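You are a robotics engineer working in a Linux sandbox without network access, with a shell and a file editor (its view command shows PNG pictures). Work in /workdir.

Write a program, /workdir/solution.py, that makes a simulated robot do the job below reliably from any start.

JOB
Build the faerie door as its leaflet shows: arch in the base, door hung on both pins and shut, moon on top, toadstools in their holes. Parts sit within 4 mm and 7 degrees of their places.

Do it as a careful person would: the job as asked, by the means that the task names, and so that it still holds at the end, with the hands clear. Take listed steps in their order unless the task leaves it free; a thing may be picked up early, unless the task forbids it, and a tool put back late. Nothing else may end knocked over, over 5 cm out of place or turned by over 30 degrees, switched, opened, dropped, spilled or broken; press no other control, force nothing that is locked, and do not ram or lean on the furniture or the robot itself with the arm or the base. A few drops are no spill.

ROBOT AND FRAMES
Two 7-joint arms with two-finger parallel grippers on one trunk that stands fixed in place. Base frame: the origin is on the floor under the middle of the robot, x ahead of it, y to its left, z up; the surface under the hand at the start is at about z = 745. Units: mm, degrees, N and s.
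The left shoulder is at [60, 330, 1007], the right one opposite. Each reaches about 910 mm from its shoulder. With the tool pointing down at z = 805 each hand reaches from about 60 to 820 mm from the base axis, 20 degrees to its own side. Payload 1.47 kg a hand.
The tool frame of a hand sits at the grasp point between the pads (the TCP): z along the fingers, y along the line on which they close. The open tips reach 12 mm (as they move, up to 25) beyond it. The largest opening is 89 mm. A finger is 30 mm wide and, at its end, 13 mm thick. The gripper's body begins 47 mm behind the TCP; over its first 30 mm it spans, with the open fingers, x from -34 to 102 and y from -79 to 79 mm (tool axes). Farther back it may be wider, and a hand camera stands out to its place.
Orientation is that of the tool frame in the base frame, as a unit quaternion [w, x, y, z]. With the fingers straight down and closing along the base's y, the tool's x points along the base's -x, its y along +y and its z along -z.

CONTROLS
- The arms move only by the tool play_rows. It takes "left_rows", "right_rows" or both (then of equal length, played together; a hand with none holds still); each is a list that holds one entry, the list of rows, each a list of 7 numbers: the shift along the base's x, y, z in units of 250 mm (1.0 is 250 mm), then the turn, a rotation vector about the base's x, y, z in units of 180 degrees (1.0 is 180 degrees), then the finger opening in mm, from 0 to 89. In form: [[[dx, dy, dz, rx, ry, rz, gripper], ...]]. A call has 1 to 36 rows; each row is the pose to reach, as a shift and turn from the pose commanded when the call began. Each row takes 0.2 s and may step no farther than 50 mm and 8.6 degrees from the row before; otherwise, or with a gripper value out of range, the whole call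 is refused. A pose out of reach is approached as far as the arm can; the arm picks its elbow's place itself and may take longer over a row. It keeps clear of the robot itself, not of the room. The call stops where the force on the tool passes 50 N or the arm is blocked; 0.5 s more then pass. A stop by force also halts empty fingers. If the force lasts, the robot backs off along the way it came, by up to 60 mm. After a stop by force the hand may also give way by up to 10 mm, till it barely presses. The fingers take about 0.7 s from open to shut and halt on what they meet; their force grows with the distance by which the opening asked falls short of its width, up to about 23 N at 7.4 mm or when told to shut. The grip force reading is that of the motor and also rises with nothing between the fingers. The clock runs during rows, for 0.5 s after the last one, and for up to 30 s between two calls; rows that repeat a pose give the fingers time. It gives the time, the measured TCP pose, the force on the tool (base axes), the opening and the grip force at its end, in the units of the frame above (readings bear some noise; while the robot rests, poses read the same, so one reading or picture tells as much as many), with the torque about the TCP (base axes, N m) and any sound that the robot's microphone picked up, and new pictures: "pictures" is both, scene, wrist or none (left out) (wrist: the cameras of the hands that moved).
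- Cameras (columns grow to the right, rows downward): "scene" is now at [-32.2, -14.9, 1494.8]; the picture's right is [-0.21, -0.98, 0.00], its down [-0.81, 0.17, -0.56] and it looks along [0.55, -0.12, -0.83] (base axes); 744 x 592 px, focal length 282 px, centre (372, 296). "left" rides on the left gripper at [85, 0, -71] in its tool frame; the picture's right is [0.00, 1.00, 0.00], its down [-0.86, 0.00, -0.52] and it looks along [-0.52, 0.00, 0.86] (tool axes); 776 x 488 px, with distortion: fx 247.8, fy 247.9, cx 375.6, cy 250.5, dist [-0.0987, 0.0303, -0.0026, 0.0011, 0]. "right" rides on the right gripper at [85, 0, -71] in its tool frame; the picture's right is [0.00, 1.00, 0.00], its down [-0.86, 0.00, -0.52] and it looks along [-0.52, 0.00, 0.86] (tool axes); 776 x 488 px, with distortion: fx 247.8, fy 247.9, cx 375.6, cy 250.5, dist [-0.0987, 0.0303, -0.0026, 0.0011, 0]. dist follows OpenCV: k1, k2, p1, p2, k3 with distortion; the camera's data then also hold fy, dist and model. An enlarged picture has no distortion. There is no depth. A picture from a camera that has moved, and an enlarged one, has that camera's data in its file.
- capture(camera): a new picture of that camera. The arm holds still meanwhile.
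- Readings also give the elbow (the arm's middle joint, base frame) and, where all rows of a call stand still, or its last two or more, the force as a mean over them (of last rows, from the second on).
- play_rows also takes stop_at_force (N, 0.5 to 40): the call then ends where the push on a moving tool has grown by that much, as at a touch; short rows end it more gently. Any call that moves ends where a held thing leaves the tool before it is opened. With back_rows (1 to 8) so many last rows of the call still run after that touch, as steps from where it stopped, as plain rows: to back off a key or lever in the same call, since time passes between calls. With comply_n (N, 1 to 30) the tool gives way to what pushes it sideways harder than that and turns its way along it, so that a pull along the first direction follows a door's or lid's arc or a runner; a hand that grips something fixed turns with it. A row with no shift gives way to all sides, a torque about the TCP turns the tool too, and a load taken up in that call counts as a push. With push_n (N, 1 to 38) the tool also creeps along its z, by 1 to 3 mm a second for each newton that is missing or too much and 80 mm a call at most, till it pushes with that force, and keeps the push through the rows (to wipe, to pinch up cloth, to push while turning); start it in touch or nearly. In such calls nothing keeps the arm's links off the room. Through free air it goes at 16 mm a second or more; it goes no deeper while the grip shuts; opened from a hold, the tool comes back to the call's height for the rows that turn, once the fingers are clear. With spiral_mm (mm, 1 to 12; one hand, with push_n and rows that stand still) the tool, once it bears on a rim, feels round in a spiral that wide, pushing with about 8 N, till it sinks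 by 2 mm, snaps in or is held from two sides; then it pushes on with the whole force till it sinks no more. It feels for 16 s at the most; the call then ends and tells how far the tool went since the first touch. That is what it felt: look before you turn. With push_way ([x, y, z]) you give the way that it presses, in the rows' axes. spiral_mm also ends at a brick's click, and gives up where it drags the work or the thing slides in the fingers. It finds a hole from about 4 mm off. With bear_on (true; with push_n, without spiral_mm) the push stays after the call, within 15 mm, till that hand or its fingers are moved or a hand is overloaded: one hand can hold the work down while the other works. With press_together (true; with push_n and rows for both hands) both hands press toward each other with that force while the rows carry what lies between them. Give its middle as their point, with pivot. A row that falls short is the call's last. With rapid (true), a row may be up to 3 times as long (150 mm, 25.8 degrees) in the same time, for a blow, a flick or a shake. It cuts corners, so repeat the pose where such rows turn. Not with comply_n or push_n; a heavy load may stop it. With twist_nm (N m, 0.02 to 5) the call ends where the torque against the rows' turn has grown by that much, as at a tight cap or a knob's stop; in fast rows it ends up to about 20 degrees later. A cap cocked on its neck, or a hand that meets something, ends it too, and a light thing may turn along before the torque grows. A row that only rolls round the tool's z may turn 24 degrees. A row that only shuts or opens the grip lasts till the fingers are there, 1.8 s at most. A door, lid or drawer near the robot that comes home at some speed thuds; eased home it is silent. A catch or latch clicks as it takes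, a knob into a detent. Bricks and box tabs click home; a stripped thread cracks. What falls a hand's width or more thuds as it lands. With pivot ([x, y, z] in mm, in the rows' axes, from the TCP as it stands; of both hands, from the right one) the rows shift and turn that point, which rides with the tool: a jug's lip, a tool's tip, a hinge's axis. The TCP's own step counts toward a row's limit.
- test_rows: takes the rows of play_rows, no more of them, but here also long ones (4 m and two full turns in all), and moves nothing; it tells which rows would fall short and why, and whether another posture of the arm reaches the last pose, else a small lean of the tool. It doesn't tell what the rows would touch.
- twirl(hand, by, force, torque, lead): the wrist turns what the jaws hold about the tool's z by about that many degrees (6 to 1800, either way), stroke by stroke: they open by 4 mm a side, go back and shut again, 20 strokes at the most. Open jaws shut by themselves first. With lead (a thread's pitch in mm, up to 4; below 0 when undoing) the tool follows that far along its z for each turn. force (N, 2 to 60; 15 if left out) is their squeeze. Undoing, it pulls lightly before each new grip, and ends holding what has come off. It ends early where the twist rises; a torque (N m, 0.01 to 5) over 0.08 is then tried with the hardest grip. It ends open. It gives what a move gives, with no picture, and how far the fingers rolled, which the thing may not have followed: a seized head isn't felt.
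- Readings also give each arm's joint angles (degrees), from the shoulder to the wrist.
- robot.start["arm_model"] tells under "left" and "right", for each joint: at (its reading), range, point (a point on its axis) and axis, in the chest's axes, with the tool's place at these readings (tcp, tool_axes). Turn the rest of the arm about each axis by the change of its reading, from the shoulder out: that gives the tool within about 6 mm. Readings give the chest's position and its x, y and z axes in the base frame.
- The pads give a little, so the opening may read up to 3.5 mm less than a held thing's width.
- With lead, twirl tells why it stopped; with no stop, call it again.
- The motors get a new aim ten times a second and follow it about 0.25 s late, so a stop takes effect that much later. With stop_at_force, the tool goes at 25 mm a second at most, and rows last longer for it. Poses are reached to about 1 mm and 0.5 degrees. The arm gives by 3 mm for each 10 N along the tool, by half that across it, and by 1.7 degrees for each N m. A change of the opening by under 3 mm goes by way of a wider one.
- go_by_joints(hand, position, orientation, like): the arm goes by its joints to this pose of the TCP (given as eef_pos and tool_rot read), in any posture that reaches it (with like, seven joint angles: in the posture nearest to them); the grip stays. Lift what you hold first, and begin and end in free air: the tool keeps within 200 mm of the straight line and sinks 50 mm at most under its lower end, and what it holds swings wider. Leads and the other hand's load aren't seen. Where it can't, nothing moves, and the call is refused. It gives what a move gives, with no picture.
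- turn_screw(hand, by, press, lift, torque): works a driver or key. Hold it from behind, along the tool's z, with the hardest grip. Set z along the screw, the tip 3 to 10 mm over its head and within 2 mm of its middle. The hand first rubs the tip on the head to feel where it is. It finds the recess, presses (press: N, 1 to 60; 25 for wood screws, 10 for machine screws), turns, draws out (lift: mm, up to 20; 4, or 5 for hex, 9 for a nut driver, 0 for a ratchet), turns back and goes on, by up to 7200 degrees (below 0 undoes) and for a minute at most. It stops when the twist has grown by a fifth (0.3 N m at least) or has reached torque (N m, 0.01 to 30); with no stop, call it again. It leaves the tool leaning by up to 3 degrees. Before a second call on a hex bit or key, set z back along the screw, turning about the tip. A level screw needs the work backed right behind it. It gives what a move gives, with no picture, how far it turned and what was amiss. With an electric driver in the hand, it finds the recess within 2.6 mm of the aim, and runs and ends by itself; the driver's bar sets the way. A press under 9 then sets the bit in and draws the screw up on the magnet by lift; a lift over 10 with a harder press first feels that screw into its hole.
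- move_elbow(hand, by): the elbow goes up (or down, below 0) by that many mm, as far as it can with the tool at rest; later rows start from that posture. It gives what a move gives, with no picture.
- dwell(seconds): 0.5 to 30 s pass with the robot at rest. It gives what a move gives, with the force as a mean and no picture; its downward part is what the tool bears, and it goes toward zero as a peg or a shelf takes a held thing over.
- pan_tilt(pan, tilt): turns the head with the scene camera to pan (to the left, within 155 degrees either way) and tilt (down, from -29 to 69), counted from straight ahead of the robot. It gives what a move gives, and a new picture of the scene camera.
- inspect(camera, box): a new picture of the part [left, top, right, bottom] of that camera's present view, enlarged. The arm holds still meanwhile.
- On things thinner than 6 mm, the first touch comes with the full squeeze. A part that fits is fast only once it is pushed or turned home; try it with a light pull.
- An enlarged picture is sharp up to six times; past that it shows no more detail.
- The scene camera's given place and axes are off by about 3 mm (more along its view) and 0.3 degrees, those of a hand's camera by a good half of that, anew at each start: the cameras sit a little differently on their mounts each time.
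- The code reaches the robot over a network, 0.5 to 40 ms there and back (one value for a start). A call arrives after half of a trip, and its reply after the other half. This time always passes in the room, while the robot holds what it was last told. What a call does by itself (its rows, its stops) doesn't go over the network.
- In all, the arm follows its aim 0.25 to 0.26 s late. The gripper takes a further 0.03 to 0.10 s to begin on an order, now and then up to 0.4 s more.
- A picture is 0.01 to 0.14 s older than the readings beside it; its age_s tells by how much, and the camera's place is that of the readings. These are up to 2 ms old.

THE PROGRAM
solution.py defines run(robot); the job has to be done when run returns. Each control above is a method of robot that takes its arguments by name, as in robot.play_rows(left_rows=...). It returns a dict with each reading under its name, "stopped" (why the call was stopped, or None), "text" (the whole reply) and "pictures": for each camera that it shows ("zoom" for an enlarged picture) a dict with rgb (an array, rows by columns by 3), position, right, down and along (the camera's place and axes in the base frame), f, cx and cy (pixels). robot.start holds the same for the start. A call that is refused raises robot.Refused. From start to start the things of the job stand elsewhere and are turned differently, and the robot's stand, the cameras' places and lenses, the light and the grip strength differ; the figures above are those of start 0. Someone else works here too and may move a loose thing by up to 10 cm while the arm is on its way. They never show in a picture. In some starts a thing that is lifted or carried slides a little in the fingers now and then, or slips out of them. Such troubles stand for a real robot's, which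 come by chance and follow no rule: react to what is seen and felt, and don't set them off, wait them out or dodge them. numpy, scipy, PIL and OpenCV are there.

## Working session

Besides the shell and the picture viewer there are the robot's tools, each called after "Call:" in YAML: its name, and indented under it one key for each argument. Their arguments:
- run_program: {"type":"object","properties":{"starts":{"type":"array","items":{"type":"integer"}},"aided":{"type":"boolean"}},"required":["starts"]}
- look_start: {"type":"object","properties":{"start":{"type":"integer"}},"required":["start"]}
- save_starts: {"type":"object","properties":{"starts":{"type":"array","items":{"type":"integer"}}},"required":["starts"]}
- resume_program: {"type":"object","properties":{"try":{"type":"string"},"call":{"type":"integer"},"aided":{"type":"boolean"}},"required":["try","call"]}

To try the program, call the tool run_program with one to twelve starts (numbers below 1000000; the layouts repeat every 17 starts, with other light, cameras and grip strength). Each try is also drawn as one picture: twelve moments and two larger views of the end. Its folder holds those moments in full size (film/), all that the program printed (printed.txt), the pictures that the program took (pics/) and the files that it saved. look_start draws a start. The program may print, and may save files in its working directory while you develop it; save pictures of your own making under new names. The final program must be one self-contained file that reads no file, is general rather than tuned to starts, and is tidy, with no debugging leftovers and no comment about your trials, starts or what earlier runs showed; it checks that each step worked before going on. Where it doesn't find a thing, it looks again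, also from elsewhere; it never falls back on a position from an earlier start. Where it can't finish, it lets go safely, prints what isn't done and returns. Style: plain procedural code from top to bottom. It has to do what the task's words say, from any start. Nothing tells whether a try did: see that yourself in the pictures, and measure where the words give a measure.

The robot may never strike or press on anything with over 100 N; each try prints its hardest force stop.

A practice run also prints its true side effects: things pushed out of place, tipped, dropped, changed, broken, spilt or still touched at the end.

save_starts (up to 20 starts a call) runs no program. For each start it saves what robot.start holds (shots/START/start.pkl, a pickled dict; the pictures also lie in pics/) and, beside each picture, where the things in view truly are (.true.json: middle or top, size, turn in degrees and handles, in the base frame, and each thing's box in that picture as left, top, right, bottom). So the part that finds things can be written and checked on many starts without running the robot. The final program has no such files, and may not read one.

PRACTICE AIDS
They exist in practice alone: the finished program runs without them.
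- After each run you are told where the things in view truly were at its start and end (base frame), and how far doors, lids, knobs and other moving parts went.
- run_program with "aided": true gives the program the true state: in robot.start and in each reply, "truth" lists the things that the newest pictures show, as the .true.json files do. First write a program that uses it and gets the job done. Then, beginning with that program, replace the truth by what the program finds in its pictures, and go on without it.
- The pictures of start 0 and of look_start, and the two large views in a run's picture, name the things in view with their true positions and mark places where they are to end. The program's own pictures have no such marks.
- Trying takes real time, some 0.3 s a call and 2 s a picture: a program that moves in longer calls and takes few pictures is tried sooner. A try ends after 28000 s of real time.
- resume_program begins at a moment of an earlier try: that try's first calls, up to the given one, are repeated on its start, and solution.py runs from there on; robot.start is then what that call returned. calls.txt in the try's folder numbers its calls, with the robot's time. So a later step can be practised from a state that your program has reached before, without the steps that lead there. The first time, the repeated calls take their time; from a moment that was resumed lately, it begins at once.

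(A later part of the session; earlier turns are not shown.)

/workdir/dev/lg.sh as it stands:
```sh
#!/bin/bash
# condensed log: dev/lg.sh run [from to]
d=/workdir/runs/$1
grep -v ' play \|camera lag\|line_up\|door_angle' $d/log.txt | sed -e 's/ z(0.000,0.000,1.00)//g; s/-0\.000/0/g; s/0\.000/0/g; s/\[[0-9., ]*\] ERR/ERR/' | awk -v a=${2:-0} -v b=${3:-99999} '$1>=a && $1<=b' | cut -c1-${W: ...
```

```bash
cd /workdir && cat dev/src/50_* 
```

```text
# ---------------------------------------------------------------- looking

PARTS = ('arch', 'door', 'moon', 'red', 'purple')
FLAT = (20, 20, 0.01, 0.002, 0.002, 10)  # the doubt about a thing that stands flat at a known height
WHITE = {}  # for each camera: the table's colour
MOUNT = {}  # for each camera: its pose on the hand, or the correction of its given pose on the head


def camera_pose(picture):
    left, _, right = np.linalg.svd(np.array([picture['right'], picture['down'], picture['along']]).T)
    return pose(picture['position'], left @ right)


def eye(camera):
    return (STATE['scene'] if camera == 'scene' else tool(camera)) @ MOUNT[camera]


def robot_parts():
    """The hands and the links of the arms, which may hide things."""
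    parts = [(hand_shape(round(STATE[hand + '_grip_width'])), tool(hand)) for hand in HANDS]
    for hand in HANDS:
        shoulder, elbow, wrist = forward(hand, joints(hand))[1][[1, 3, 5]]
        for a, b in ((elbow, shoulder), (wrist, elbow)):
            parts.append((ARM_LINK, pose(a, turn(unit(np.cross(Z, b - a)), angle(Z, b - a)))))
    return parts


def photograph(camera, points, margin=15):
    """An enlarged picture of the points, with some mm around them."""
    lens = STATE['robot'].start['pictures'][camera]
    local = apply(inverse(eye(camera)), points)
    depth = np.maximum(local[:, 2:], 40)
    flat = np.vstack([(local[:, :2] + side * margin) / depth for side in (-1, 1)]).clip(-1.3, 1.3)
    k1, k2 = lens.get('dist', (0, 0))[:2]
    r2 = (flat ** 2).sum(axis=1, keepdims=True)
    size = np.array(lens['rgb'].shape[1::-1])
    pixels = (flat * (1 + k1 * r2 + k2 * r2 ** 2) * lens['f'] + (lens['cx'], lens['cy'])).clip(0, size)
    half = size / 2 * np.clip((np.ptp(pixels, axis=0) / size).max(), 1 / 6, 1)
    centre = np.clip((pixels.min(axis=0) + pixels.max(axis=0)) / 2, half, size - half)
    box = np.rint([*(centre - half), *(centre + half)]).astype(int).tolist()
    picture = command('inspect', camera=camera, box=box)['pictures']['zoom']
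    shot = dict(rgb=cv2.GaussianBlur(np.float32(picture['rgb']), (0, 0), 0.8), f=picture['f'], maps={},
                camera=eye(camera), centre=np.array([picture['cx'], picture['cy']]) - 0.5, hands=robot_parts())
    if camera not in WHITE:
        WHITE[camera] = table_colour(shot)
    shot['rgb'] /= WHITE[camera]
    return shot


def table_colour(shot):
    grid = apply(WORLD['table'], [(x, y, 0) for x in range(-350, 351, 10) for y in range(-220, 221, 10)])
    pixels = project(shot, grid)[0]
    u, v = np.rint(pixels[framed(shot, pixels)]).astype(int).T
    colours = shot['rgb'][v, u]
    greyness = colours.min(axis=1) / (colours.max(axis=1) + 1)
    colours = colours[greyness >= min(0.75, np.percentile(greyness, 85))]
    return np.median(colours[colours.sum(axis=1) >= np.percentile(colours.sum(axis=1), 40)], axis=0)


def corners(name, T=None):
    return apply(WORLD[name] if T is None else T, SHAPES[name]['corners'])


def in_the_way(name, supports=True):
    """The other things that may hide some of this one."""
    names = PARTS + (('base', 'board') if supports else ())
    return ([(SHAPES[n], WORLD[n]) for n in names if n != name and n in WORLD]
            + [(SHAPES[n], tool(hand) @ G) for hand, (n, G) in HELD.items() if n != name])


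def viewpoint(hand, middle, distance, sights, name=None, lean=10):
    """Takes the hand to where its camera sees the middle from a new side. Gives whether it could."""
    lens, now, options = MOUNT[hand][:3, 3], joints(hand), []
    spot = lens + distance * np.array([-0.36, 0, 0.93])
    probes = apply(WORLD[name], painted(SHAPES[name])[:60, :3]) if name in WORLD else middle[None]
    for yaw, tilt, back in product(range(0, 360, 30), (-15, 0, 15, 30, 45), (0, 50, 110)):
        R = turn(Z, yaw) @ DOWN @ turn(Y, -tilt)
        T = pose(middle - R @ (spot + back * unit(spot - lens)), R)
        sight = unit(apply(T, lens) - middle)
        sameness = max([0] + [45 - angle(sight, earlier) for earlier in sights])
        options.append((sameness + 0.15 * back + 0.4 * abs(tilt - lean), T, sight))
    options.sort(key=lambda option: option[0])
    scored = []
    for cost, T, sight in options:
        if scored and cost > min(score[0] for score in scored) and len(scored) > 5:
            break
        q = posture(hand, T)
        if q is not None and room(hand, T, q, 89, HELD.get(hand)) > 12:
            covered = hidden(probes, apply(T, lens), in_the_way(name, False)).mean()
            scored.append((cost + 0.05 * abs(q - now).max() + 60 * covered, T, sight))
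    for _, T, sight in sorted(scored, key=lambda score: score[0])[:4]:
        if travel(hand, T):
            sights.append(sight)
            return True
    return False


def views(hand, name, leans=(10, 10), margin=20):
    """Pictures of a thing from several sides."""
    shape, sights = SHAPES[name], []
    middle, distance = apply(WORLD[name], shape['middle']), 165 + 0.9 * shape['radius']
    return [photograph(hand, corners(name), margin) for lean in leans if viewpoint(hand, middle, distance, sights, name, lean)]


def nearest_hand(point):
    """The hand to look with: the one that is out already, unless the point is far from it."""
    def cost(hand):
        distance = np.linalg.norm((point - shoulder(hand))[:2])
        return max(distance, 600) + 0.1 * distance + 60 * parked(hand)
    return min(HANDS, key=cost)


def measure(name, T, shots, reaches=(6, 3, 1.5, 1), doubt=(20,) * 6, axes=np.eye(3)):
    """Fits a thing to pictures. Gives its pose, and from 0 to 1 how sure it is that the thing is there."""
    others = in_the_way(name)
    T, met, _ = fit(SHAPES[name], T, shots, reaches, doubt, axes, others)
    return T, met * min(1, colour_share(SHAPES[name], T, shots, others, SHAPES[name]['paint']) / 0.7)


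def measure_part(name, T, shots, reaches=(6, 3, 1.5, 1)):
    """Like measure. The arch and the door look much alike from front and back, so their ironwork decides which it is."""
    found = [measure(name, T @ pose(R=turn(Z, spin)), shots, reaches) for spin in ((0, 180) if name in ('arch', 'door') else (0,))]
    return max(found, key=lambda it: it[1] + 0.5 * colour_share(SHAPES[name], it[0], shots, in_the_way(name), PAINTS.index('iron')))


def measure_host(host, shots):
    """Sees whether a thing that parts go into is still in its place, and just where. The arch can lean in its sockets."""
    leans, rocking = ((-5, 0, 5), 0.3) if host == 'arch' else ((), 0.01)
    found = []
    for guess in [WORLD[host]] + [upright(WORLD[host]) @ pose(R=turn(X, lean)) for lean in leans]:
        if all(sure < 0.5 for _, sure in found):
            found += [measure(host, guess, shots, reaches, (1, 1, 0.15, rocking, rocking, 0.5)) for reaches in ((3, 2, 1), (10, 6, 3, 2, 1))]
    T, sure = max(found, key=lambda candidate: candidate[1])
    if sure > 0.25:
        WORLD[host] = T
    return sure > 0.25


def check_host(name, shots):
    """If a part is near its seat, measures its host from the same pictures; a seated part moves along with it."""
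    home = homes(name)[0] if name in PARTS else None
    if home and home['host'] in WORLD and np.linalg.norm((WORLD[name] - raised(home, 0))[:3, 3]) < 100:
        seated, on_host = at_home(name), inverse(WORLD[home['host']]) @ WORLD[name]
        if measure_host(home['host'], shots) and seated:
            WORLD[name] = WORLD[home['host']] @ on_host


def align(shot, name, reaches, doubt):
    """Corrects a picture's camera by a thing whose pose is known. Gives the correction and the share of edges met."""
    _, met, correction = fit(SHAPES[name], WORLD[name], [shot], reaches, (0.001,) * 6, others=in_the_way(name), mount=doubt)
    shot['camera'] = shot['camera'] @ correction
    return correction, met


def rests(name, T):
    """Whether a part at T would touch something without sinking into the table or the leaflet."""
    points = apply(T, SHAPES[name]['points'])
    gap = {n: least_gap(SHAPES[n], WORLD[n], points) for n in WORLD if n not in (name, 'unknown', 'clutter', 'walls')}
    return min(gap.values()) < 8 and gap['table'] > -6 and gap.get('leaflet', 0) > -8


def search(name, shots, points):
    """The likeliest pose of a part near any of the points, however it lies, and how sure that is."""
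    shape, others, found = SHAPES[name], in_the_way(name, False), [(None, 0)]
    skin = shape['skin'][shape['skin'][:, 6] == shape['paint'], :3]
    if 'leaflet' in WORLD:
        points = points[gaps(SHAPES['leaflet'], apply(inverse(WORLD['leaflet']), points)) > 6]
    for spot in colour_spots(shape, shots, points, others, 5):
        Rs = Rotation.from_quat(RANDOM.normal(size=(1500, 4))).as_matrix()
        ps = spot - np.einsum('nij,nj->ni', Rs, RANDOM.choice(skin, len(Rs)))
        for guess, _ in climb(shape, Rs, ps, shots, others):
            T, sure = measure_part(name, guess, shots, (8, 4, 2, 1.5))
            found.append((T, sure * (1 if rests(name, T) else 0.4)))
        if max(sure for _, sure in found) > 0.5:
            break
    return max(found, key=lambda candidate: candidate[1])


def search_flat(name, shots, z, yaws, region=((280, -480), (800, 480))):
    """The likeliest pose of a thing that stands flat at height z, and how sure that is."""
    Rs = np.array([turn(Z, yaw) for yaw in RANDOM.uniform(*yaws, 2500)])
    ps = RANDOM.uniform((*region[0], z), (*region[1], z), (len(Rs), 3))
    found = []
    for guess, score in climb(SHAPES[name], Rs, ps, shots, in_the_way(name, False), np.array([X, Y]), np.array([Z])):
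        for spin in (0, 180):
            T = guess @ pose(R=turn(Z, spin))
            if yaws[0] <= np.degrees(np.arctan2(T[1, 0], T[0, 0])) <= yaws[1]:
                T, sure = measure(name, T, shots, (16, 8, 4, 2), FLAT)
                found.append((T, sure * min(1, max(score, 0) / 0.6)))
    return max(found + [(None, 0)], key=lambda candidate: candidate[1])


def search_leaflet(shots):
    """The leaflet stands behind the board, facing the robot."""
    x, _, z = WORLD['table'][:3, 3]
    return search_flat('leaflet', shots, z, (-125, -55), ((x + 150, -480), (x + 450, 480)))


def grid_around(T, half_width, half_depth, step=8):
    """Points over the table around a pose."""
    xs, ys = np.arange(-half_width, half_width + 1, step), np.arange(-half_depth, half_depth + 1, step)
    return apply(T, list(product(xs, ys, (6, 16, 35, 60, 80, 120))))


def set_board(T):
    WORLD.update(board=T, table=T, clutter=pose(T[:3, 3]))


def scene_picture(pan, tilt):
    """Both arms out of the way, and the table as the head sees it."""
    for hand in HANDS:
        park(hand)
    STATE['scene'] = camera_pose(command('pan_tilt', pan=pan, tilt=tilt)['pictures']['scene'])
    return photograph('scene', apply(WORLD['table'], list(product((-450, 450), (-250, 380), (0, 220)))), 0)


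def find_furniture():
    """The board, the base and the leaflet, roughly, from the head; it looks again where it is in doubt."""
    best = dict(board=0.15, base=0.15, leaflet=0.15)
    for pan, tilt in ((0, 52), (-12, 47), (12, 56)):
        shots, z = [scene_picture(pan, tilt)], WORLD['table'][2, 3]
        for name in best:
            T, sure = (search_flat(name, shots, z, (-175, -5)) if name == 'board' else
                       search_flat(name, shots, z + 9, (-180, 180)) if name == 'base' else search_leaflet(shots))
            if sure > best[name]:
                WORLD[name], best[name] = T, sure
                if name == 'board':
                    set_board(T)
        if min(best.values()) > 0.3:
            break
    if 'board' not in WORLD or 'base' not in WORLD:
        raise Setback('the board or the base is not to be seen')


def calibration_views(hand):
    """Pictures of the base at several turns and leans of the hand, and the base's pose that suits them all."""
    for _ in range(3):
        shots = views(hand, 'base', (0, 35, 0, 35))
        T, _, correction = fit(SHAPES['base'], WORLD['base'], shots, (16, 8, 4, 2, 1.5, 1), (20, 20, 20, 0.005, 0.005, 20), mount=1)
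        met = [fit(SHAPES['base'], T, [dict(shot, camera=shot['camera'] @ correction)], (1.5,), (0.001,) * 6)[1] for shot in shots]
        if len(shots) > 2 and min(met) > 0.25:
            WORLD['base'] = T
            return shots, T
        find_furniture()
    raise Setback(f'the {hand} camera does not see the base')


def calibrate():
    """Finds how each camera sits on its hand, and the height of the board."""
    expected, near = WORLD['base'][2, 3], nearest_hand(WORLD['base'][:3, 3])
    seen = {hand: calibration_views(hand) for hand in (near, other_hand(near))}
    height = np.median([expected] + [T[2, 3] for _, T in seen.values()])
    for hand, (shots, T) in seen.items():
        WORLD['base'], _, correction = fit(SHAPES['base'], shifted(T, Z * (height - T[2, 3])), shots, (16, 8, 4, 2, 1.5, 1), FLAT, mount=1)
        MOUNT[hand] = MOUNT[hand] @ correction
    set_board(shifted(WORLD['board'], Z * (height - 9 - WORLD['board'][2, 3])))


def overview(hand):
    """Wide pictures of the board and the table around it, from above."""
    shots, sights = [], []
    for x in (-120, 120, 0):
        middle = apply(WORLD['board'], (x, 0, 20))
        if viewpoint(hand, middle, 340, sights, lean=0):
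            shots.append(photograph(hand, apply(WORLD['board'], list(product((x - 230, x + 230), (-220, 220), (0,)))), 0))
    return shots


def find_parts(shots):
    """Confirms each part where it was last seen, or else searches the whole table for it."""
    for name in ('door', 'red', 'purple', 'moon', 'arch'):
        if any(name == held for held, _ in HELD.values()):
            continue
        T, sure = measure(name, WORLD[name], shots, (8, 4, 2, 1.5)) if name in WORLD else (None, 0)
        if sure < 0.4:
            T, sure = max((T, sure), search(name, shots, grid_around(WORLD['board'], 400, 300)), key=lambda found: found[1])
        WORLD.pop(name, None)
        if sure > 0.15:
            WORLD[name] = T


def find_tray():
    """Measures the tray from two sides, for work close to it."""
    x, y, z = WORLD['tray'][:3, 3]
    rim, sights = apply(WORLD['tray'], (-115, 0, 55)), []
    shots = [photograph('right', corners('tray'), 70) for _ in range(2) if viewpoint('right', rim, 330, sights)]
    T, sure = search_flat('tray', shots, z, (-110, -70), ((x - 90, y - 130), (x + 90, y + 50))) if shots else (None, 0)
    if sure > 0.12:
        WORLD['tray'] = T


def survey():
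    """Looks over the whole table from a safe height."""
    for hand in HANDS:
        rise(hand)
    WORLD['unknown'] = WORLD['table']
    shots = overview(nearest_hand(WORLD['board'][:3, 3]))
    del WORLD['unknown']
    set_board(measure('board', WORLD['board'], shots, (16, 8, 4, 2), FLAT)[0])
    scene = scene_picture(RANDOM.uniform(-8, 8), 52)
    T, sure = measure('base', WORLD['base'], shots, (8, 4, 2), FLAT)
    if sure < 0.3:
        T, sure = search_flat('base', shots, WORLD['base'][2, 3], (-180, 180))
    WORLD['base'] = T if sure > 0.2 else WORLD['base']
    MOUNT['scene'] = MOUNT['scene'] @ align(scene, 'base', (16, 8, 4, 2), 1.5)[0]
    T, sure = search_leaflet([scene])
    if sure > 0.2:
        WORLD['leaflet'] = T
    find_parts(shots + [scene])


def locate(name):
    """Measures a thing from close by; if it is not where it was, looks around it and then over the whole table."""
    for _ in range(5):
        if name in WORLD:
            before = WORLD[name]
            hand = nearest_hand(before[:3, 3])
            shots = views(hand, name) or views(other_hand(hand), name)
            if shots:
                check_host(name, shots)
            T, sure = measure_part(name, WORLD[name], shots) if shots else (None, 0)
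            if sure < 0.45 and shots and name in PARTS:
                ground = pose((*apply(before, SHAPES[name]['middle'])[:2], WORLD['table'][2, 3]))
                T, sure = max((T, sure), search(name, shots, grid_around(ground, 100, 100, 5)), key=lambda found: found[1])
            if sure > 0.3:
                WORLD[name] = T
                if len(shots) > 1 and np.linalg.norm(corners(name).mean(axis=0) - corners(name, before).mean(axis=0)) < 25:
                    return
                continue
        survey()
    raise Setback(f'the {name} is not to be found')
```

```bash
cd /workdir && cat dev/src/60_* dev/src/90_*; cat dev/exp_drop.py; cat dev/ed.py
```

```text
# ---------------------------------------------------------------- choosing grasps and places

# Ways to hold each part: the middle between the pads, the closing axis, the width, how far the tips best reach
# past the middle, how far the hand may lean about that axis from over the part's top, and a cost.
GRIPS = dict(arch=[((0, 0, 139), Y, 16, 24, 40, 0), ((45, 0, 65), X, 22, 9, 180, 10), ((-45, 0, 62), X, 22, 9, 180, 15)],
             door=[((0, 0, 98), Y, 6, 18, 40, 0), ((0, 0, 47), X, 74, 6, 180, 10)],
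             moon=[((0, 0, 7), Y, 14, 4, 120, 0), ((0, 0, 22), Y, 11, 10, 180, 6), ((0, 0, 30), X, 40, 18, 180, 6)],
             red=[((0, 0, 62.7), X, 48, 16, 180, 0), ((0, 0, 34), X, 14, 8, 120, 15)],
             purple=[((0, 0, 48), X, 36, 16, 180, 0), ((0, 0, 22), X, 10.4, 7, 120, 15)])
# The turns from upright at which each part lies still.
LYING = dict(arch=[-90 * X, 86 * X], door=[-90 * X, 90 * X], moon=[-92 * X, 92 * X, 66 * Y, -66 * Y], red=[74 * X], purple=[74 * X])


@lru_cache(maxsize=None)
def grasps(name):
    """All tool poses in a part's frame that put enough of the pads on it."""
    found, skin = [], SHAPES[name]['skin']
    for grip, (middle, axis, width, best_depth, most_lean, cost) in enumerate(GRIPS[name]):
        side, tip = (skin[:, :3] - middle) @ axis, fingertip(width)
        touch = (abs(abs(side) - width / 2) < 0.8) & (np.sign(side) * (skin[:, 3:6] @ axis) > 0.8)
        variants = []
        for lean, depth, aside in product(range(-most_lean, most_lean + 1, 10), range(best_depth, -7, -2), (0, -5, 5, -9, 9, -13, 13)):
            R = turn(axis, lean) @ np.array([np.cross(axis, -Z), axis, -Z]).T
            T = pose(middle + R @ (aside, 0, depth - tip), R)
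            x, _, z = apply(inverse(T), skin[touch, :3]).T
            covered = ((abs(x) < 15) & (z < tip - 0.7) & (z > tip - 37)).sum()
            variants.append((T, covered, lean, 0.3 * (best_depth - depth + abs(aside))))
        most = max(covered for _, covered, _, _ in variants)
        for (T, covered, lean, penalty), spin in product(variants, (0, 180)):
            T = T @ pose(R=turn(Z, spin))
            hinges_unseen = name in ('arch', 'door') and T[0, 0] > 0.5
            if covered > (0.08 if name == 'door' and grip else 0.25) * most:
                found.append(dict(T=T, width=width, kind=(grip, lean, spin),
                                  cost=cost + penalty + 30 * (1 - covered / most) + 12 * hinges_unseen))
    return sorted(found, key=lambda grasp: grasp['cost'])


def hung(degrees):
    """The door on its pins and opened so far, in the arch's frame."""
    return pose(HINGE_ON_ARCH, turn(Z, -degrees)) @ pose(-HINGE_ON_DOOR)


def place(host, seat, depth, aside=(0, 0, 0), cost=0):
    """A part's seat in a host's frame. It is lowered by depth, after coming in from aside."""
    return dict(host=host, seat=seat, depth=depth, aside=np.array(aside, float), cost=cost)


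def homes(name):
    """Where the leaflet has each part."""
    if name == 'arch':
        return [place('base', pose((0, 32, 13.7)), 14.3)]
    if name == 'door':
        return [place('arch', hung(a), 15.5, (0, -20, 0), 0.1 * abs(a - 70)) for a in range(50, 111, 10)]
    if name == 'moon':
        return [place('arch', pose((0, 0, 153), turn(Z, spin)), 8.5) for spin in (0, 180)]
    hole = (68, -26, 13) if name == 'red' else (-73.9, -28, 13)
    return [place('base', pose(hole, turn(Z, spin)), 15) for spin in range(0, 360, 20)]


def on_board(name, lean):
    """The roomiest spots on the board for a part that leans so, best with its top towards the robot."""
    R, spots = turn(lean), np.array(list(product(range(-170, 171, 34), range(-100, 101, 25))))
    middle, lowest = R @ SHAPES[name]['middle'], (SHAPES[name]['corners'] @ R.T)[:, 2].min()
    taken = np.vstack([apply(inverse(WORLD['board']) @ WORLD[n], SHAPES[n]['points'])
                       for n in (*PARTS, 'base', 'board') if n in WORLD and n != name])
    taken = taken[taken[:, 2] > 12]
    clear = (np.linalg.norm(spots[:, None] - taken[:, :2], axis=2) - 0.3 * taken[:, 2]).min(axis=1)
    return [place('board', pose((*spots[i], 9), turn(Z, spin)) @ pose((-middle[0], -middle[1], -lowest), R), 0,
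                  cost=0.15 * (clear.max() - clear[i]) + 6 * (1 + (turn(Z, spin) @ R)[1, 2]))
            for i in np.argsort(-clear)[:10] for spin in range(0, 360, 30)]


def stands(name):
    """Where a part can stand upright, to be taken anew."""
    if name == 'moon':
        return on_board(name, 0 * X)
    spot = dict(arch=(-130, 70, 9), door=(-130, -40, 9), red=(100, -95.2, 9), purple=(170, -95.2, 9))[name]
    return [place('board', pose(spot, turn(Z, spin)), 12) for spin in range(0, 360, 20 if 'round' in SHAPES[name] else 180)]


def beds(name, T):
    """Where a part can lie: a list of places for each way of lying, the least turn from T first."""
    leans = sorted(LYING[name], key=lambda lean: angle(turn(lean)[2], T[2, :3]))
    return [on_board(name, lean) for lean in leans]


def raised(goal, height, aside=0):
    """A part's pose at a height over the mouth of its seat."""
    return WORLD[goal['host']] @ shifted(goal['seat'], Z * (goal['depth'] + height) + aside * goal['aside'])


def freed(name, T):
    """Where a part is lifted to first: up, and the door also out from over the pins."""
    hinge = apply(inverse(WORLD['arch']) @ T, HINGE_ON_DOOR) - HINGE_ON_ARCH if name == 'door' and 'arch' in WORLD else None
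    near_pins = hinge is not None and np.linalg.norm(hinge) < 25
    return shifted(T, 25 * Z - (20 * WORLD['arch'][:3, 1] if near_pins else 0))


def clear_of(name, grasp):
    """The tool's pose in the part's frame when drawn back till the fingers are clear of it."""
    x, _, z = apply(inverse(grasp), SHAPES[name]['points']).T
    return grasp @ pose((0, 0, z[abs(x) < 25].min() - 45))


def opened(width):
    return min(89, width + 14)


def reaches(hand, poses, opening, **options):
    """Joint angles at the last pose, if the arm can pass through all with room to spare; else None."""
    q = None
    for T in poses:
        q = posture(hand, T, q)
        if q is None or room(hand, T, q, opening, **options) < 0:
            return None
    return q


def fits_hand(name, grasp):
    """Whether nothing but the pads would touch the part."""
    points, width = apply(inverse(grasp['T']), SHAPES[name]['points']), grasp['width']
    return all(least_gap(hand_shape(round(opening)), pose((0, 0, -back)), points) > least
               for opening, back, least in ((width + 2, 0, 0.5), (opened(width), 0, 2), (opened(width), 20, 2)))


def can_take(hand, name, T, grasp, **options):
    at, clear = T @ grasp['T'], T @ clear_of(name, grasp['T'])
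    options['ignore'] = (*options.get('ignore', ()), name)
    return (reaches(hand, [at, between(at, clear, 0.4), clear], opened(grasp['width']), **options) is not None
            and reaches(hand, [at, shifted(at, 25 * Z), freed(name, T) @ grasp['T']], grasp['width'], **options) is not None)


def can_put(hand, name, grasp, goal, **options):
    seat, load = raised(goal, -goal['depth']), (name, inverse(grasp['T']))
    if not can_take(hand, name, seat, grasp, **options):
        return False
    ignore = (name, *options.pop('ignore', ()))
    return (reaches(hand, [seat @ grasp['T']], grasp['width'], load=load, ignore=(*ignore, goal['host']), **options) is not None
            and reaches(hand, [raised(goal, h, a) @ grasp['T'] for h, a in ((5, 0), (11, 0), (11, 1), (22, 1))], grasp['width'],
                        load=load, ignore=ignore, **options) is not None)


def lean_cost(tools):
    lean = np.degrees(np.arccos(np.clip(-tools[..., 2, 2], -1, 1)))
    return np.where(lean < 82, 0.3 * lean + 0.006 * lean ** 2, np.inf)


def stretch(hand, tools):
    """A cost for wrists far from the shoulder, or very near it."""
    wrists = tools[..., :2, 3] - 250 * tools[..., :2, 2]
    distance = np.linalg.norm(wrists - shoulder(hand)[:2], axis=-1)
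    return 0.04 * np.maximum(distance - 540, 0) + 0.04 * np.maximum(340 - distance, 0) + np.where(distance > 790, np.inf, 0)


def lowest_tip(T, width):
    tips = [(x, y * (width / 2 + 6), fingertip(width) - z) for x, z in ((-16, 2.5), (-13.5, 0), (13.5, 0), (16, 2.5)) for y in (-1, 1)]
    return apply(T, tips)[:, 2].min()


def same_poses(name):
    """The poses in which a part would look just as it does."""
    T = WORLD[name]
    if 'round' not in SHAPES[name]:
        return [T]
    level = unit(np.cross(Z, T[:3, 2]))
    T = pose(T[:3, 3], np.array([level, np.cross(T[:3, 2], level), T[:3, 2]]).T) if angle(T[:3, 2], Z) > 1 else T
    return [T @ pose(R=turn(Z, spin)) for spin in range(0, 180, 15)]


def plan_move(name, goals, tried, most=500, **options):
    """The easiest hand and grasp that take a part from where it is to one of the goals, or None."""
    floor, seats = corners(name)[:, 2].min(), np.array([raised(goal, -goal['depth']) for goal in goals])
    mouth = seats[0, 2, 3] + goals[0]['depth'] if seats[0, 2, 2] > 0.9 else WORLD['board'][2, 3] + 9
    takes, costs = [], []
    for T in same_poses(name):
        kinds = []
        for number, grasp in enumerate(grasps(name)):
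            at, there = T @ grasp['T'], seats @ grasp['T']
            if (at[2, 2] > -0.3 or there[0, 2, 2] > -0.1 or kinds.count(grasp['kind']) > 1
                    or lowest_tip(at, grasp['width']) < floor + 0.8 or lowest_tip(there[0], grasp['width']) < mouth + 1.5):
                continue
            kinds.append(grasp['kind'])
            turning = np.degrees(np.arccos(np.clip((there[:, :3, :3] * at[:3, :3]).sum(axis=(1, 2)) / 2 - 0.5, -1, 1)))
            for hand in HANDS:
                takes.append((hand, T, number))
                costs.append(grasp['cost'] + lean_cost(at) + lean_cost(there) + 0.02 * turning + [goal['cost'] for goal in goals]
                             + stretch(hand, at) + stretch(hand, there) + 2 * parked(hand)
                             + (0, 8, np.inf)[tried.count((name, hand, grasp['kind']))])
    costs, good_takes, good_puts, routes = np.reshape(costs, (-1, len(goals))), {}, {}, 0
    for take, put in zip(*np.unravel_index(np.argsort(costs, axis=None), costs.shape)):
        hand, T, number = takes[take]
        grasp, goal = grasps(name)[number], goals[put]
        if costs[take, put] > most or len(good_takes) + len(good_puts) > 2000 or routes > 12:
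            break
        if take not in good_takes and good_puts.get((hand, number, put), True):
            good_takes[take] = fits_hand(name, grasp) and can_take(hand, name, T, grasp, **options)
        if good_takes.get(take) and (hand, number, put) not in good_puts:
            good_puts[hand, number, put] = can_put(hand, name, grasp, goal, **options)
        if good_takes.get(take) and good_puts[hand, number, put]:
            start, end = freed(name, T) @ grasp['T'], raised(goal, 22, 1) @ grasp['T']
            q0, q1, now, routes = posture(hand, start), posture(hand, end), WORLD.pop(name), routes + 1
            path = q0 is not None and q1 is not None and route(hand, start, q0, end, q1, grasp['width'], (name, inverse(grasp['T'])))
            WORLD[name] = T
            if path:
                good_takes[take] = way_to(hand, T @ clear_of(name, grasp['T']), opened(grasp['width']))
                if good_takes[take]:
                    return hand, grasp, goal
            WORLD[name] = now
    return None


def first_plan(name, ways, tried):
    """The plan for the first of the (goals, options) ways that has one, or None."""
    return next(filter(None, (plan_move(name, goals, tried, **options) for goals, options in ways)), None)


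def ways_home(name):
    return [(homes(name), options) for options in (dict(extra=6, most=30), dict(extra=2, most=45), {})]


def ways_to_stand(name):
    return [] if standing(name) else [(stands(name), options) for options in (dict(extra=6, most=70), {})]


def ways_to_lie(name):
    return [(goals, options) for options in (dict(extra=3), {}, dict(ignore=('clutter',))) for goals in beds(name, WORLD[name])]


def standing(name):
    """Whether a part is in its rack; the moon has none, and stands on the board."""
    T = inverse(WORLD['board']) @ WORLD[name]
    return T[2, 2] > 0.99 and abs(T[2, 3] - 9) < 3 if name == 'moon' else any(sits(name, WORLD[name], goal) for goal in stands(name))


def neighbours(name):
    """The parts still to come that lie loose near a part or near its place, nearest first."""
    spots = np.array([apply(WORLD[name], SHAPES[name]['middle']), raised(homes(name)[0], 0)[:3, 3]])
    later = [n for n in PARTS[PARTS.index(name) + 1:] if n in WORLD and not at_home(n)]
    distance = {n: np.linalg.norm((spots - apply(WORLD[n], SHAPES[n]['middle']))[:, :2], axis=1).min() for n in later}
    return sorted((n for n in later if distance[n] < 150), key=distance.get)


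def sits(name, T, goal):
    """Whether a part at T is in a goal's seat; beside it, the part would stand higher."""
    seat = raised(goal, -goal['depth'])
    x, y, z = (inverse(seat) @ T)[:3, 3]
    turned = angle(T[:3, 2], seat[:3, 2]) if 'round' in SHAPES[name] else apart(T, seat)[1]
    return np.hypot(x, y) < 5 and -4 < z < 2.8 and turned < 6.5


def on_pins(T):
    """Whether the door at T would be down on both pins."""
    rings = np.outer((22, 72), Z)
    return np.linalg.norm(apply(inverse(WORLD['arch']) @ T, HINGE_ON_DOOR + rings) - HINGE_ON_ARCH - rings, axis=1).max() < 2.8


def door_angle():
    """How far the door stands open."""
    door = inverse(WORLD['arch']) @ WORLD['door']
    return -np.degrees(np.arctan2(door[1, 0], door[0, 0]))


def at_home(name):
    if name not in WORLD or homes(name)[0]['host'] not in WORLD:
        return False
    return on_pins(WORLD[name]) if name == 'door' else any(sits(name, WORLD[name], goal) for goal in homes(name))


# ======== development logging
import time as _time, pickle as _pickle, os as _os, json as _json, traceback as _tb
_LOG = open('log.txt', 'w', buffering=1)
_os.makedirs('shots', exist_ok=True)
_MOST = [620, 3600]
_D = dict(calls=0, depth=0, n=0, t0=_time.time())
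np.set_printoptions(suppress=True, precision=1, linewidth=200)
def _d(x):
    if isinstance(x, np.ndarray) and x.shape == (4, 4):
        return f"<{x[0,3]:.1f},{x[1,3]:.1f},{x[2,3]:.1f} yaw{np.degrees(np.arctan2(x[1,0],x[0,0])):.1f} z({x[0,2]:.3f},{x[1,2]:.3f},{x[2,2]:.2f})>"
    if isinstance(x, dict):
        if 'rgb' in x: return f"#{x.get('n')}"
        if 'kind' in x: return f"grasp{x['kind']}c{x['cost']:.0f}{_d(x['T'])}"
        if 'host' in x: return f"goal({x['host']}{_d(x['seat'])})"
        return '{' + ','.join(f'{k}={_d(v)}' for k, v in list(x.items())[:3]) + '}' if 'planes' not in x else 'shape'
    if isinstance(x, (list, tuple)): return '[' + ','.join(_d(v) for v in x[:6]) + (f'..{len(x)}' if len(x) > 6 else '') + ']'
    if isinstance(x, np.ndarray): return str(x) if x.size < 8 else f'arr{x.shape}'
    if isinstance(x, float): return f'{x:.2f}'
    return str(x)
def _log(*a): print(f"{_D['calls']:3d} {_time.time()-_D['t0']:4.0f}s " + ' ' * _D['depth'], *a, file=_LOG)
def _wrap(name, enter=True, nargs=3):
    f = globals()[name]
    def g(*a, **k):
        if enter: _log(name, *[_d(x) for x in a[:nargs]], k or '')
        _D['depth'] += 1; t = _time.time()
        try: r = f(*a, **k)
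        except Setback as e:
            _log('!!', name, e); raise
        finally: _D['depth'] -= 1
        if not enter: _log(name, *[_d(x) for x in a[:nargs]], '->', _d(r), f'({_time.time()-t:.1f}s)')
        elif r is not None: _log(name, '->', _d(r))
        return r
    globals()[name] = g
for _n in 'take put lower let_go put_down shut_door locate survey calibration_views fit_part unfinished recover line_up'.split(): _wrap(_n, nargs=3)
for _n in 'search search_flat plan_move door_angle next_move'.split(): _wrap(_n, False, 1)
_route = route
def route(*a, **k):
    t = _time.time(); r = _route(*a, **k)
    if r is None or _time.time() - t > 1.5: _log('route', _d(a[1]), _d(a[3]), r and len(r), f'{_time.time()-t:.1f}s')
    return r
_OFF = dict(base=(0,0,14),arch=(0,-6.3,81),door=(-8,-5,56.5),moon=(0,0,18),red=(0,0,38),purple=(0,0,29),board=(0,0,10.5),leaflet=(0,0,132.5),tray=(0,0,27.5))
_NAMES = {'mossy base':'base','stone arch':'arch','teal faerie door':'door','gold moon topper':'moon','red toadstool':'red','purple toadstool':'purple','faerie door project board':'board','door leaflet':'leaflet','laundry tray':'tray'}
def _truth(name, T):
    for t in _D.get('truth') or ():
        if _NAMES.get(t['name']) == name and T is not None and 'tilt' in t:
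            return f"ERR{apply(T,_OFF[name])-t['centre']} tilt{angle(T[:3,2],Z):.1f}/{t['tilt']} yaw{(np.degrees(np.arctan2(T[1,0],T[0,0]))-t['yaw']+180)%360-180:.1f}"
    return ''
_measure = measure
def measure(name, T, shots, *a, **k):
    r = _measure(name, T, shots, *a, **k)
    import sys
    who = sys._getframe(1).f_code.co_name
    if who == '<listcomp>': who = sys._getframe(2).f_code.co_name
    if who == 'measure_part': who = sys._getframe(2 + (sys._getframe(1).f_code.co_name == '<listcomp>')).f_code.co_name
    if who not in ('search', 'measure_hold', 'search_flat'):
        _log('measure', name, _d(shots), _d(r[0]), f'sure {r[1]:.2f} moved {np.array(apart(T, r[0]))}', _truth(name, r[0]))
        _pickle.dump((name, r[0], [s['n'] for s in shots], dict(WORLD)), open('fits.pkl', 'ab'))
    _D.setdefault('sures', []).append(round(r[1], 2))
    return r
_hold = measure_hold
def measure_hold(hand, host):
    name, G = HELD[hand]; _D['sures'] = []; _D['al'] = []
    change = _hold(hand, host); r = HELD[hand][1]
    _log('hold', name, f"#{_D['n']-2}", _D['al'], 'shift', r[:3,3]-G[:3,3], 'turn', turn_vector(r[:3,:3]@G[:3,:3].T), _D['sures'], _truth(name, tool(hand) @ r))
    _pickle.dump((name, tool(hand) @ r, [_D['n']-2, _D['n']-1, _D['n']], dict(WORLD)), open('fits.pkl', 'ab'))
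    return change
_align = align
def align(shot, name, reaches, doubt):
    c, m = _align(shot, name, reaches, doubt)
    _D.setdefault('al', []).append(round(m, 2)); _pickle.dump(c, open(f"shots/{shot['n']}.align", 'wb'))
    if doubt > 1: _log('align', name, c[:3,3], turn_vector(c[:3,:3]).round(2).tolist(), round(m, 2))
    return c, m
_photograph = photograph
def photograph(camera, *a, **k):
    s = _photograph(camera, *a, **k); _D['n'] += 1; s['n'] = _D['n']
    _pickle.dump(dict(jpg=cv2.imencode('.png', _D['raw'])[1], white=WHITE[camera], camera=s['camera'], f=s['f'], centre=s['centre'], cam=camera, mount=MOUNT[camera],
                      hands=[(round(STATE[h + '_grip_width']), tool(h)) for h in HANDS], world=dict(WORLD), links=[T for _, T in s['hands'][2:]], held=dict(HELD), truth=_D.get('truth')), open(f"shots/{s['n']}.pkl", 'wb'))
    return s
_command = command
def command(control, **k):
    _D['calls'] += 1
    if _D['calls'] > _MOST[0] or _time.time() - _D['t0'] > _MOST[1]: raise RuntimeError('dev guard')
    r = _command(control, **k)
    if control == 'inspect':
        _D['raw'] = r['pictures']['zoom']['rgb']; _D['truth'] = (r.get('truth') or []) + ([] if _D.get('tc') != STATE.get('clock_moved') else _D.get('truth') or []); _D['tc'] = STATE.get('clock_moved')
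    else: STATE['clock_moved'] = _D['calls']
    if 'heard' in r.get('text', ''): _log('HEARD', r['text'][r['text'].index('heard'):][:60].split('\n')[0])
    return r
_play = play
def play(hand, poses, opening=None, **k):
    r = _play(hand, poses, opening, **k)
    q = joints(hand); e = tool(hand)[:3,3] - poses[-1][:3,3]
    _log('play', hand[0], len(poses), _d(poses[-1]), 'e', e, f'{apart(tool(hand), poses[-1])[1]:.1f}', 'F', np.array(STATE[hand + '_wrist_force']), 'w', STATE[hand + '_grip_width'], 'q', q.round().astype(int), k.get('stop_at_force', ''), (r or '')[-60:].replace('; the commanded pose is now the measured one', ''), 'SPIRAL' if 'spiral_mm' in k else '')
    return r
_run = run
def run(robot):
    try: _run(robot)
    except Exception:
        _tb.print_exc(file=_LOG); print(_tb.format_exc()[-900:])
    for n in PARTS:
        try: _log('END', n, _d(inverse(WORLD[homes(n)[0]['host']]) @ WORLD[n]))
        except KeyError: pass
    print('calls', _D['calls'], 'pics', _D['n'], 'clock', STATE.get('clock'), 'real', round(_time.time() - _D['t0']))


# ======== practice: let go of some parts once in mid-carry
_DROP = set(_DROPS)
_follow = follow
def follow(hand, poses, opening=None):
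    import sys
    if hand in HELD and HELD[hand][0] in _DROP and sys._getframe(1).f_code.co_name == 'travel':
        name = HELD[hand][0]; _DROP.discard(name)
        rng = np.random.default_rng(int(abs(STATE['robot'].start['left_eef_pos'][0]) * 10) + len(name) + _SEED)
        k = max(1, int(len(poses) * rng.uniform(0, 0.95)))
        play(hand, poses[:k]); _log('DROP', name, k, len(poses), _d(tool(hand) @ HELD[hand][1])); HELD.pop(hand)
        play(hand, [tool(hand)] * 2 + poses[k:k + 3], min(89, STATE[hand + '_grip_width'] + 8))
        raise Setback(f'the {name} was let go')
    return _follow(hand, poses, opening)
_fit_part = fit_part
def fit_part(name):
    ok = _fit_part(name)
    if name == _LAST or not ok: raise RuntimeError(f'practice over {name} {ok}')
    return ok
def sub(f, *pairs):
    p=f'/workdir/dev/src/{f}'; import glob; p=glob.glob(p+'*')[0]; s=open(p).read()
    for a,b in zip(pairs[::2],pairs[1::2]):
        assert s.count(a)==1,(f,s.count(a),a[:80]); s=s.replace(a,b)
    open(p,'w').write(s)
def fn(f, name, new):
    """replace a whole top-level function"""
    import glob,re; p=glob.glob(f'/workdir/dev/src/{f}*')[0]; s=open(p).read()
    m=re.search(r'^def '+name+r'\(.*?(?=^\S|\Z)',s.replace('\n\n\n','\n\n\n'),re.S|re.M) 
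    start=m.start(); rest=s[start:]; k=re.search(r'\n\n\n',rest); end=start+(k.start() if k else len(rest.rstrip('\n')))
    s=s[:start]+new.strip('\n')+s[end:] if new.strip() else s[:start]+s[end+3:]
    open(p,'w').write(s)
```

```bash
cd /workdir && ls runs | tail -12; W=230 dev/lg.sh 017_start10 | grep -n -A14 "shut_door" | head -90
```

```text
016_start16
016_start5
016_start6
016_start7
017_start0
017_start10
017_start12
017_start13
017_start2
017_start4
017_start8
017_start9
122:168  457s   shut_door 
123:168  457s    !! shut_door no hand can reach the front of the door
124-168  457s   recover 
125-169  460s   locate door 
126-173  470s    measure arch [#57,#58] <585.3,-230.0,767.4 yaw-25.7 z(-0.017,-0.046,1.00)> sure 0.77 moved ERR[0.2 0.6 0. ] tilt2.8/3 yaw0.3
127-173  470s    measure arch [#57,#58] <585.3,-230.0,767.4 yaw-25.7 z(-0.017,-0.046,1.00)> sure 0.77 moved ERR[0.2 0.6 0. ] tilt2.8/3 yaw0.3
128-173  470s    measure door [#57,#58] <535.0,-272.1,783.3 yaw-95.1 z(-0.008,-0.040,1.00)> sure 0.73 moved ERR[0.3 1.  0.1] tilt2.3/2 yaw-0.1
129-173  470s    measure door [#57,#58] <535.0,-272.2,783.3 yaw84.8 z(-0.007,-0.039,1.00)> sure 0.54 moved ERR[  8.9 -15.8  -0.5] tilt2.3/2 yaw179.8
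130:173  470s   shut_door 
131:173  470s    !! shut_door no hand can reach the front of the door
132-173  470s   recover 
133-174  472s   locate door 
134-178  480s    measure arch [#59,#60] <585.4,-230.6,767.5 yaw-25.5 z(-0.016,-0.043,1.00)> sure 0.80 moved ERR[0.4 0.2 0.1] tilt2.6/3 yaw0.5
135-178  480s    measure arch [#59,#60] <585.4,-230.6,767.5 yaw-25.5 z(-0.016,-0.043,1.00)> sure 0.80 moved ERR[0.4 0.2 0.1] tilt2.6/3 yaw0.5
136-178  480s    measure door [#59,#60] <535.3,-272.6,783.2 yaw-95.2 z(-0.008,-0.041,1.00)> sure 0.71 moved ERR[0.6 0.5 0. ] tilt2.4/2 yaw-0.2
137-178  480s    measure door [#59,#60] <535.4,-272.6,783.2 yaw84.6 z(-0.009,-0.041,1.00)> sure 0.50 moved ERR[  9.1 -16.3  -0.6] tilt2.4/2 yaw179.6
138:178  480s   shut_door 
139-182  497s   locate door 
140-187  509s    measure arch [#61,#62] <585.7,-230.6,767.4 yaw-25.6 z(0.001,0.001,1.00)> sure 0.78 moved ERR[1.  0.8 0.4] tilt0.1/0 yaw0.4
141-187  509s    measure arch [#61,#62] <585.7,-230.6,767.4 yaw-25.6 z(0.001,0.001,1.00)> sure 0.78 moved ERR[1.  0.8 0.4] tilt0.1/0 yaw0.4
142-187  509s    measure door [#61,#62] <579.3,-241.0,784.4 yaw-24.7 z(0.026,-0.004,1.00)> sure 0.78 moved ERR[ 0.4  0.6 -0.9] tilt1.5/1 yaw0.3
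143-187  509s    measure door [#61,#62] <579.3,-241.0,784.5 yaw155.1 z(0.024,-0.006,1.00)> sure 0.61 moved ERR[19.   2.8 -1.2] tilt1.4/1 yaw-179.9
144-187  509s  fit_part -> True
145-187  509s  END arch <0.9,32.0,13.5 yaw-0.0 z(0.001,0.001,1.00)>
146-187  509s  END door <-1.3,-12.1,16.9 yaw0.8 z(0.024,0.006,1.00)>
147-187  509s  END moon <-207.7,102.9,-12.6 yaw-78.4 z(-0.005,-0.072,1.00)>
148-187  509s  END red <-292.2,-3.1,-9.4 yaw-85.5 z(0.012,0.026,1.00)>
149-187  509s  END purple <-155.0,-133.5,6.0 yaw38.2 z(-0.393,0.821,0.41)>
```

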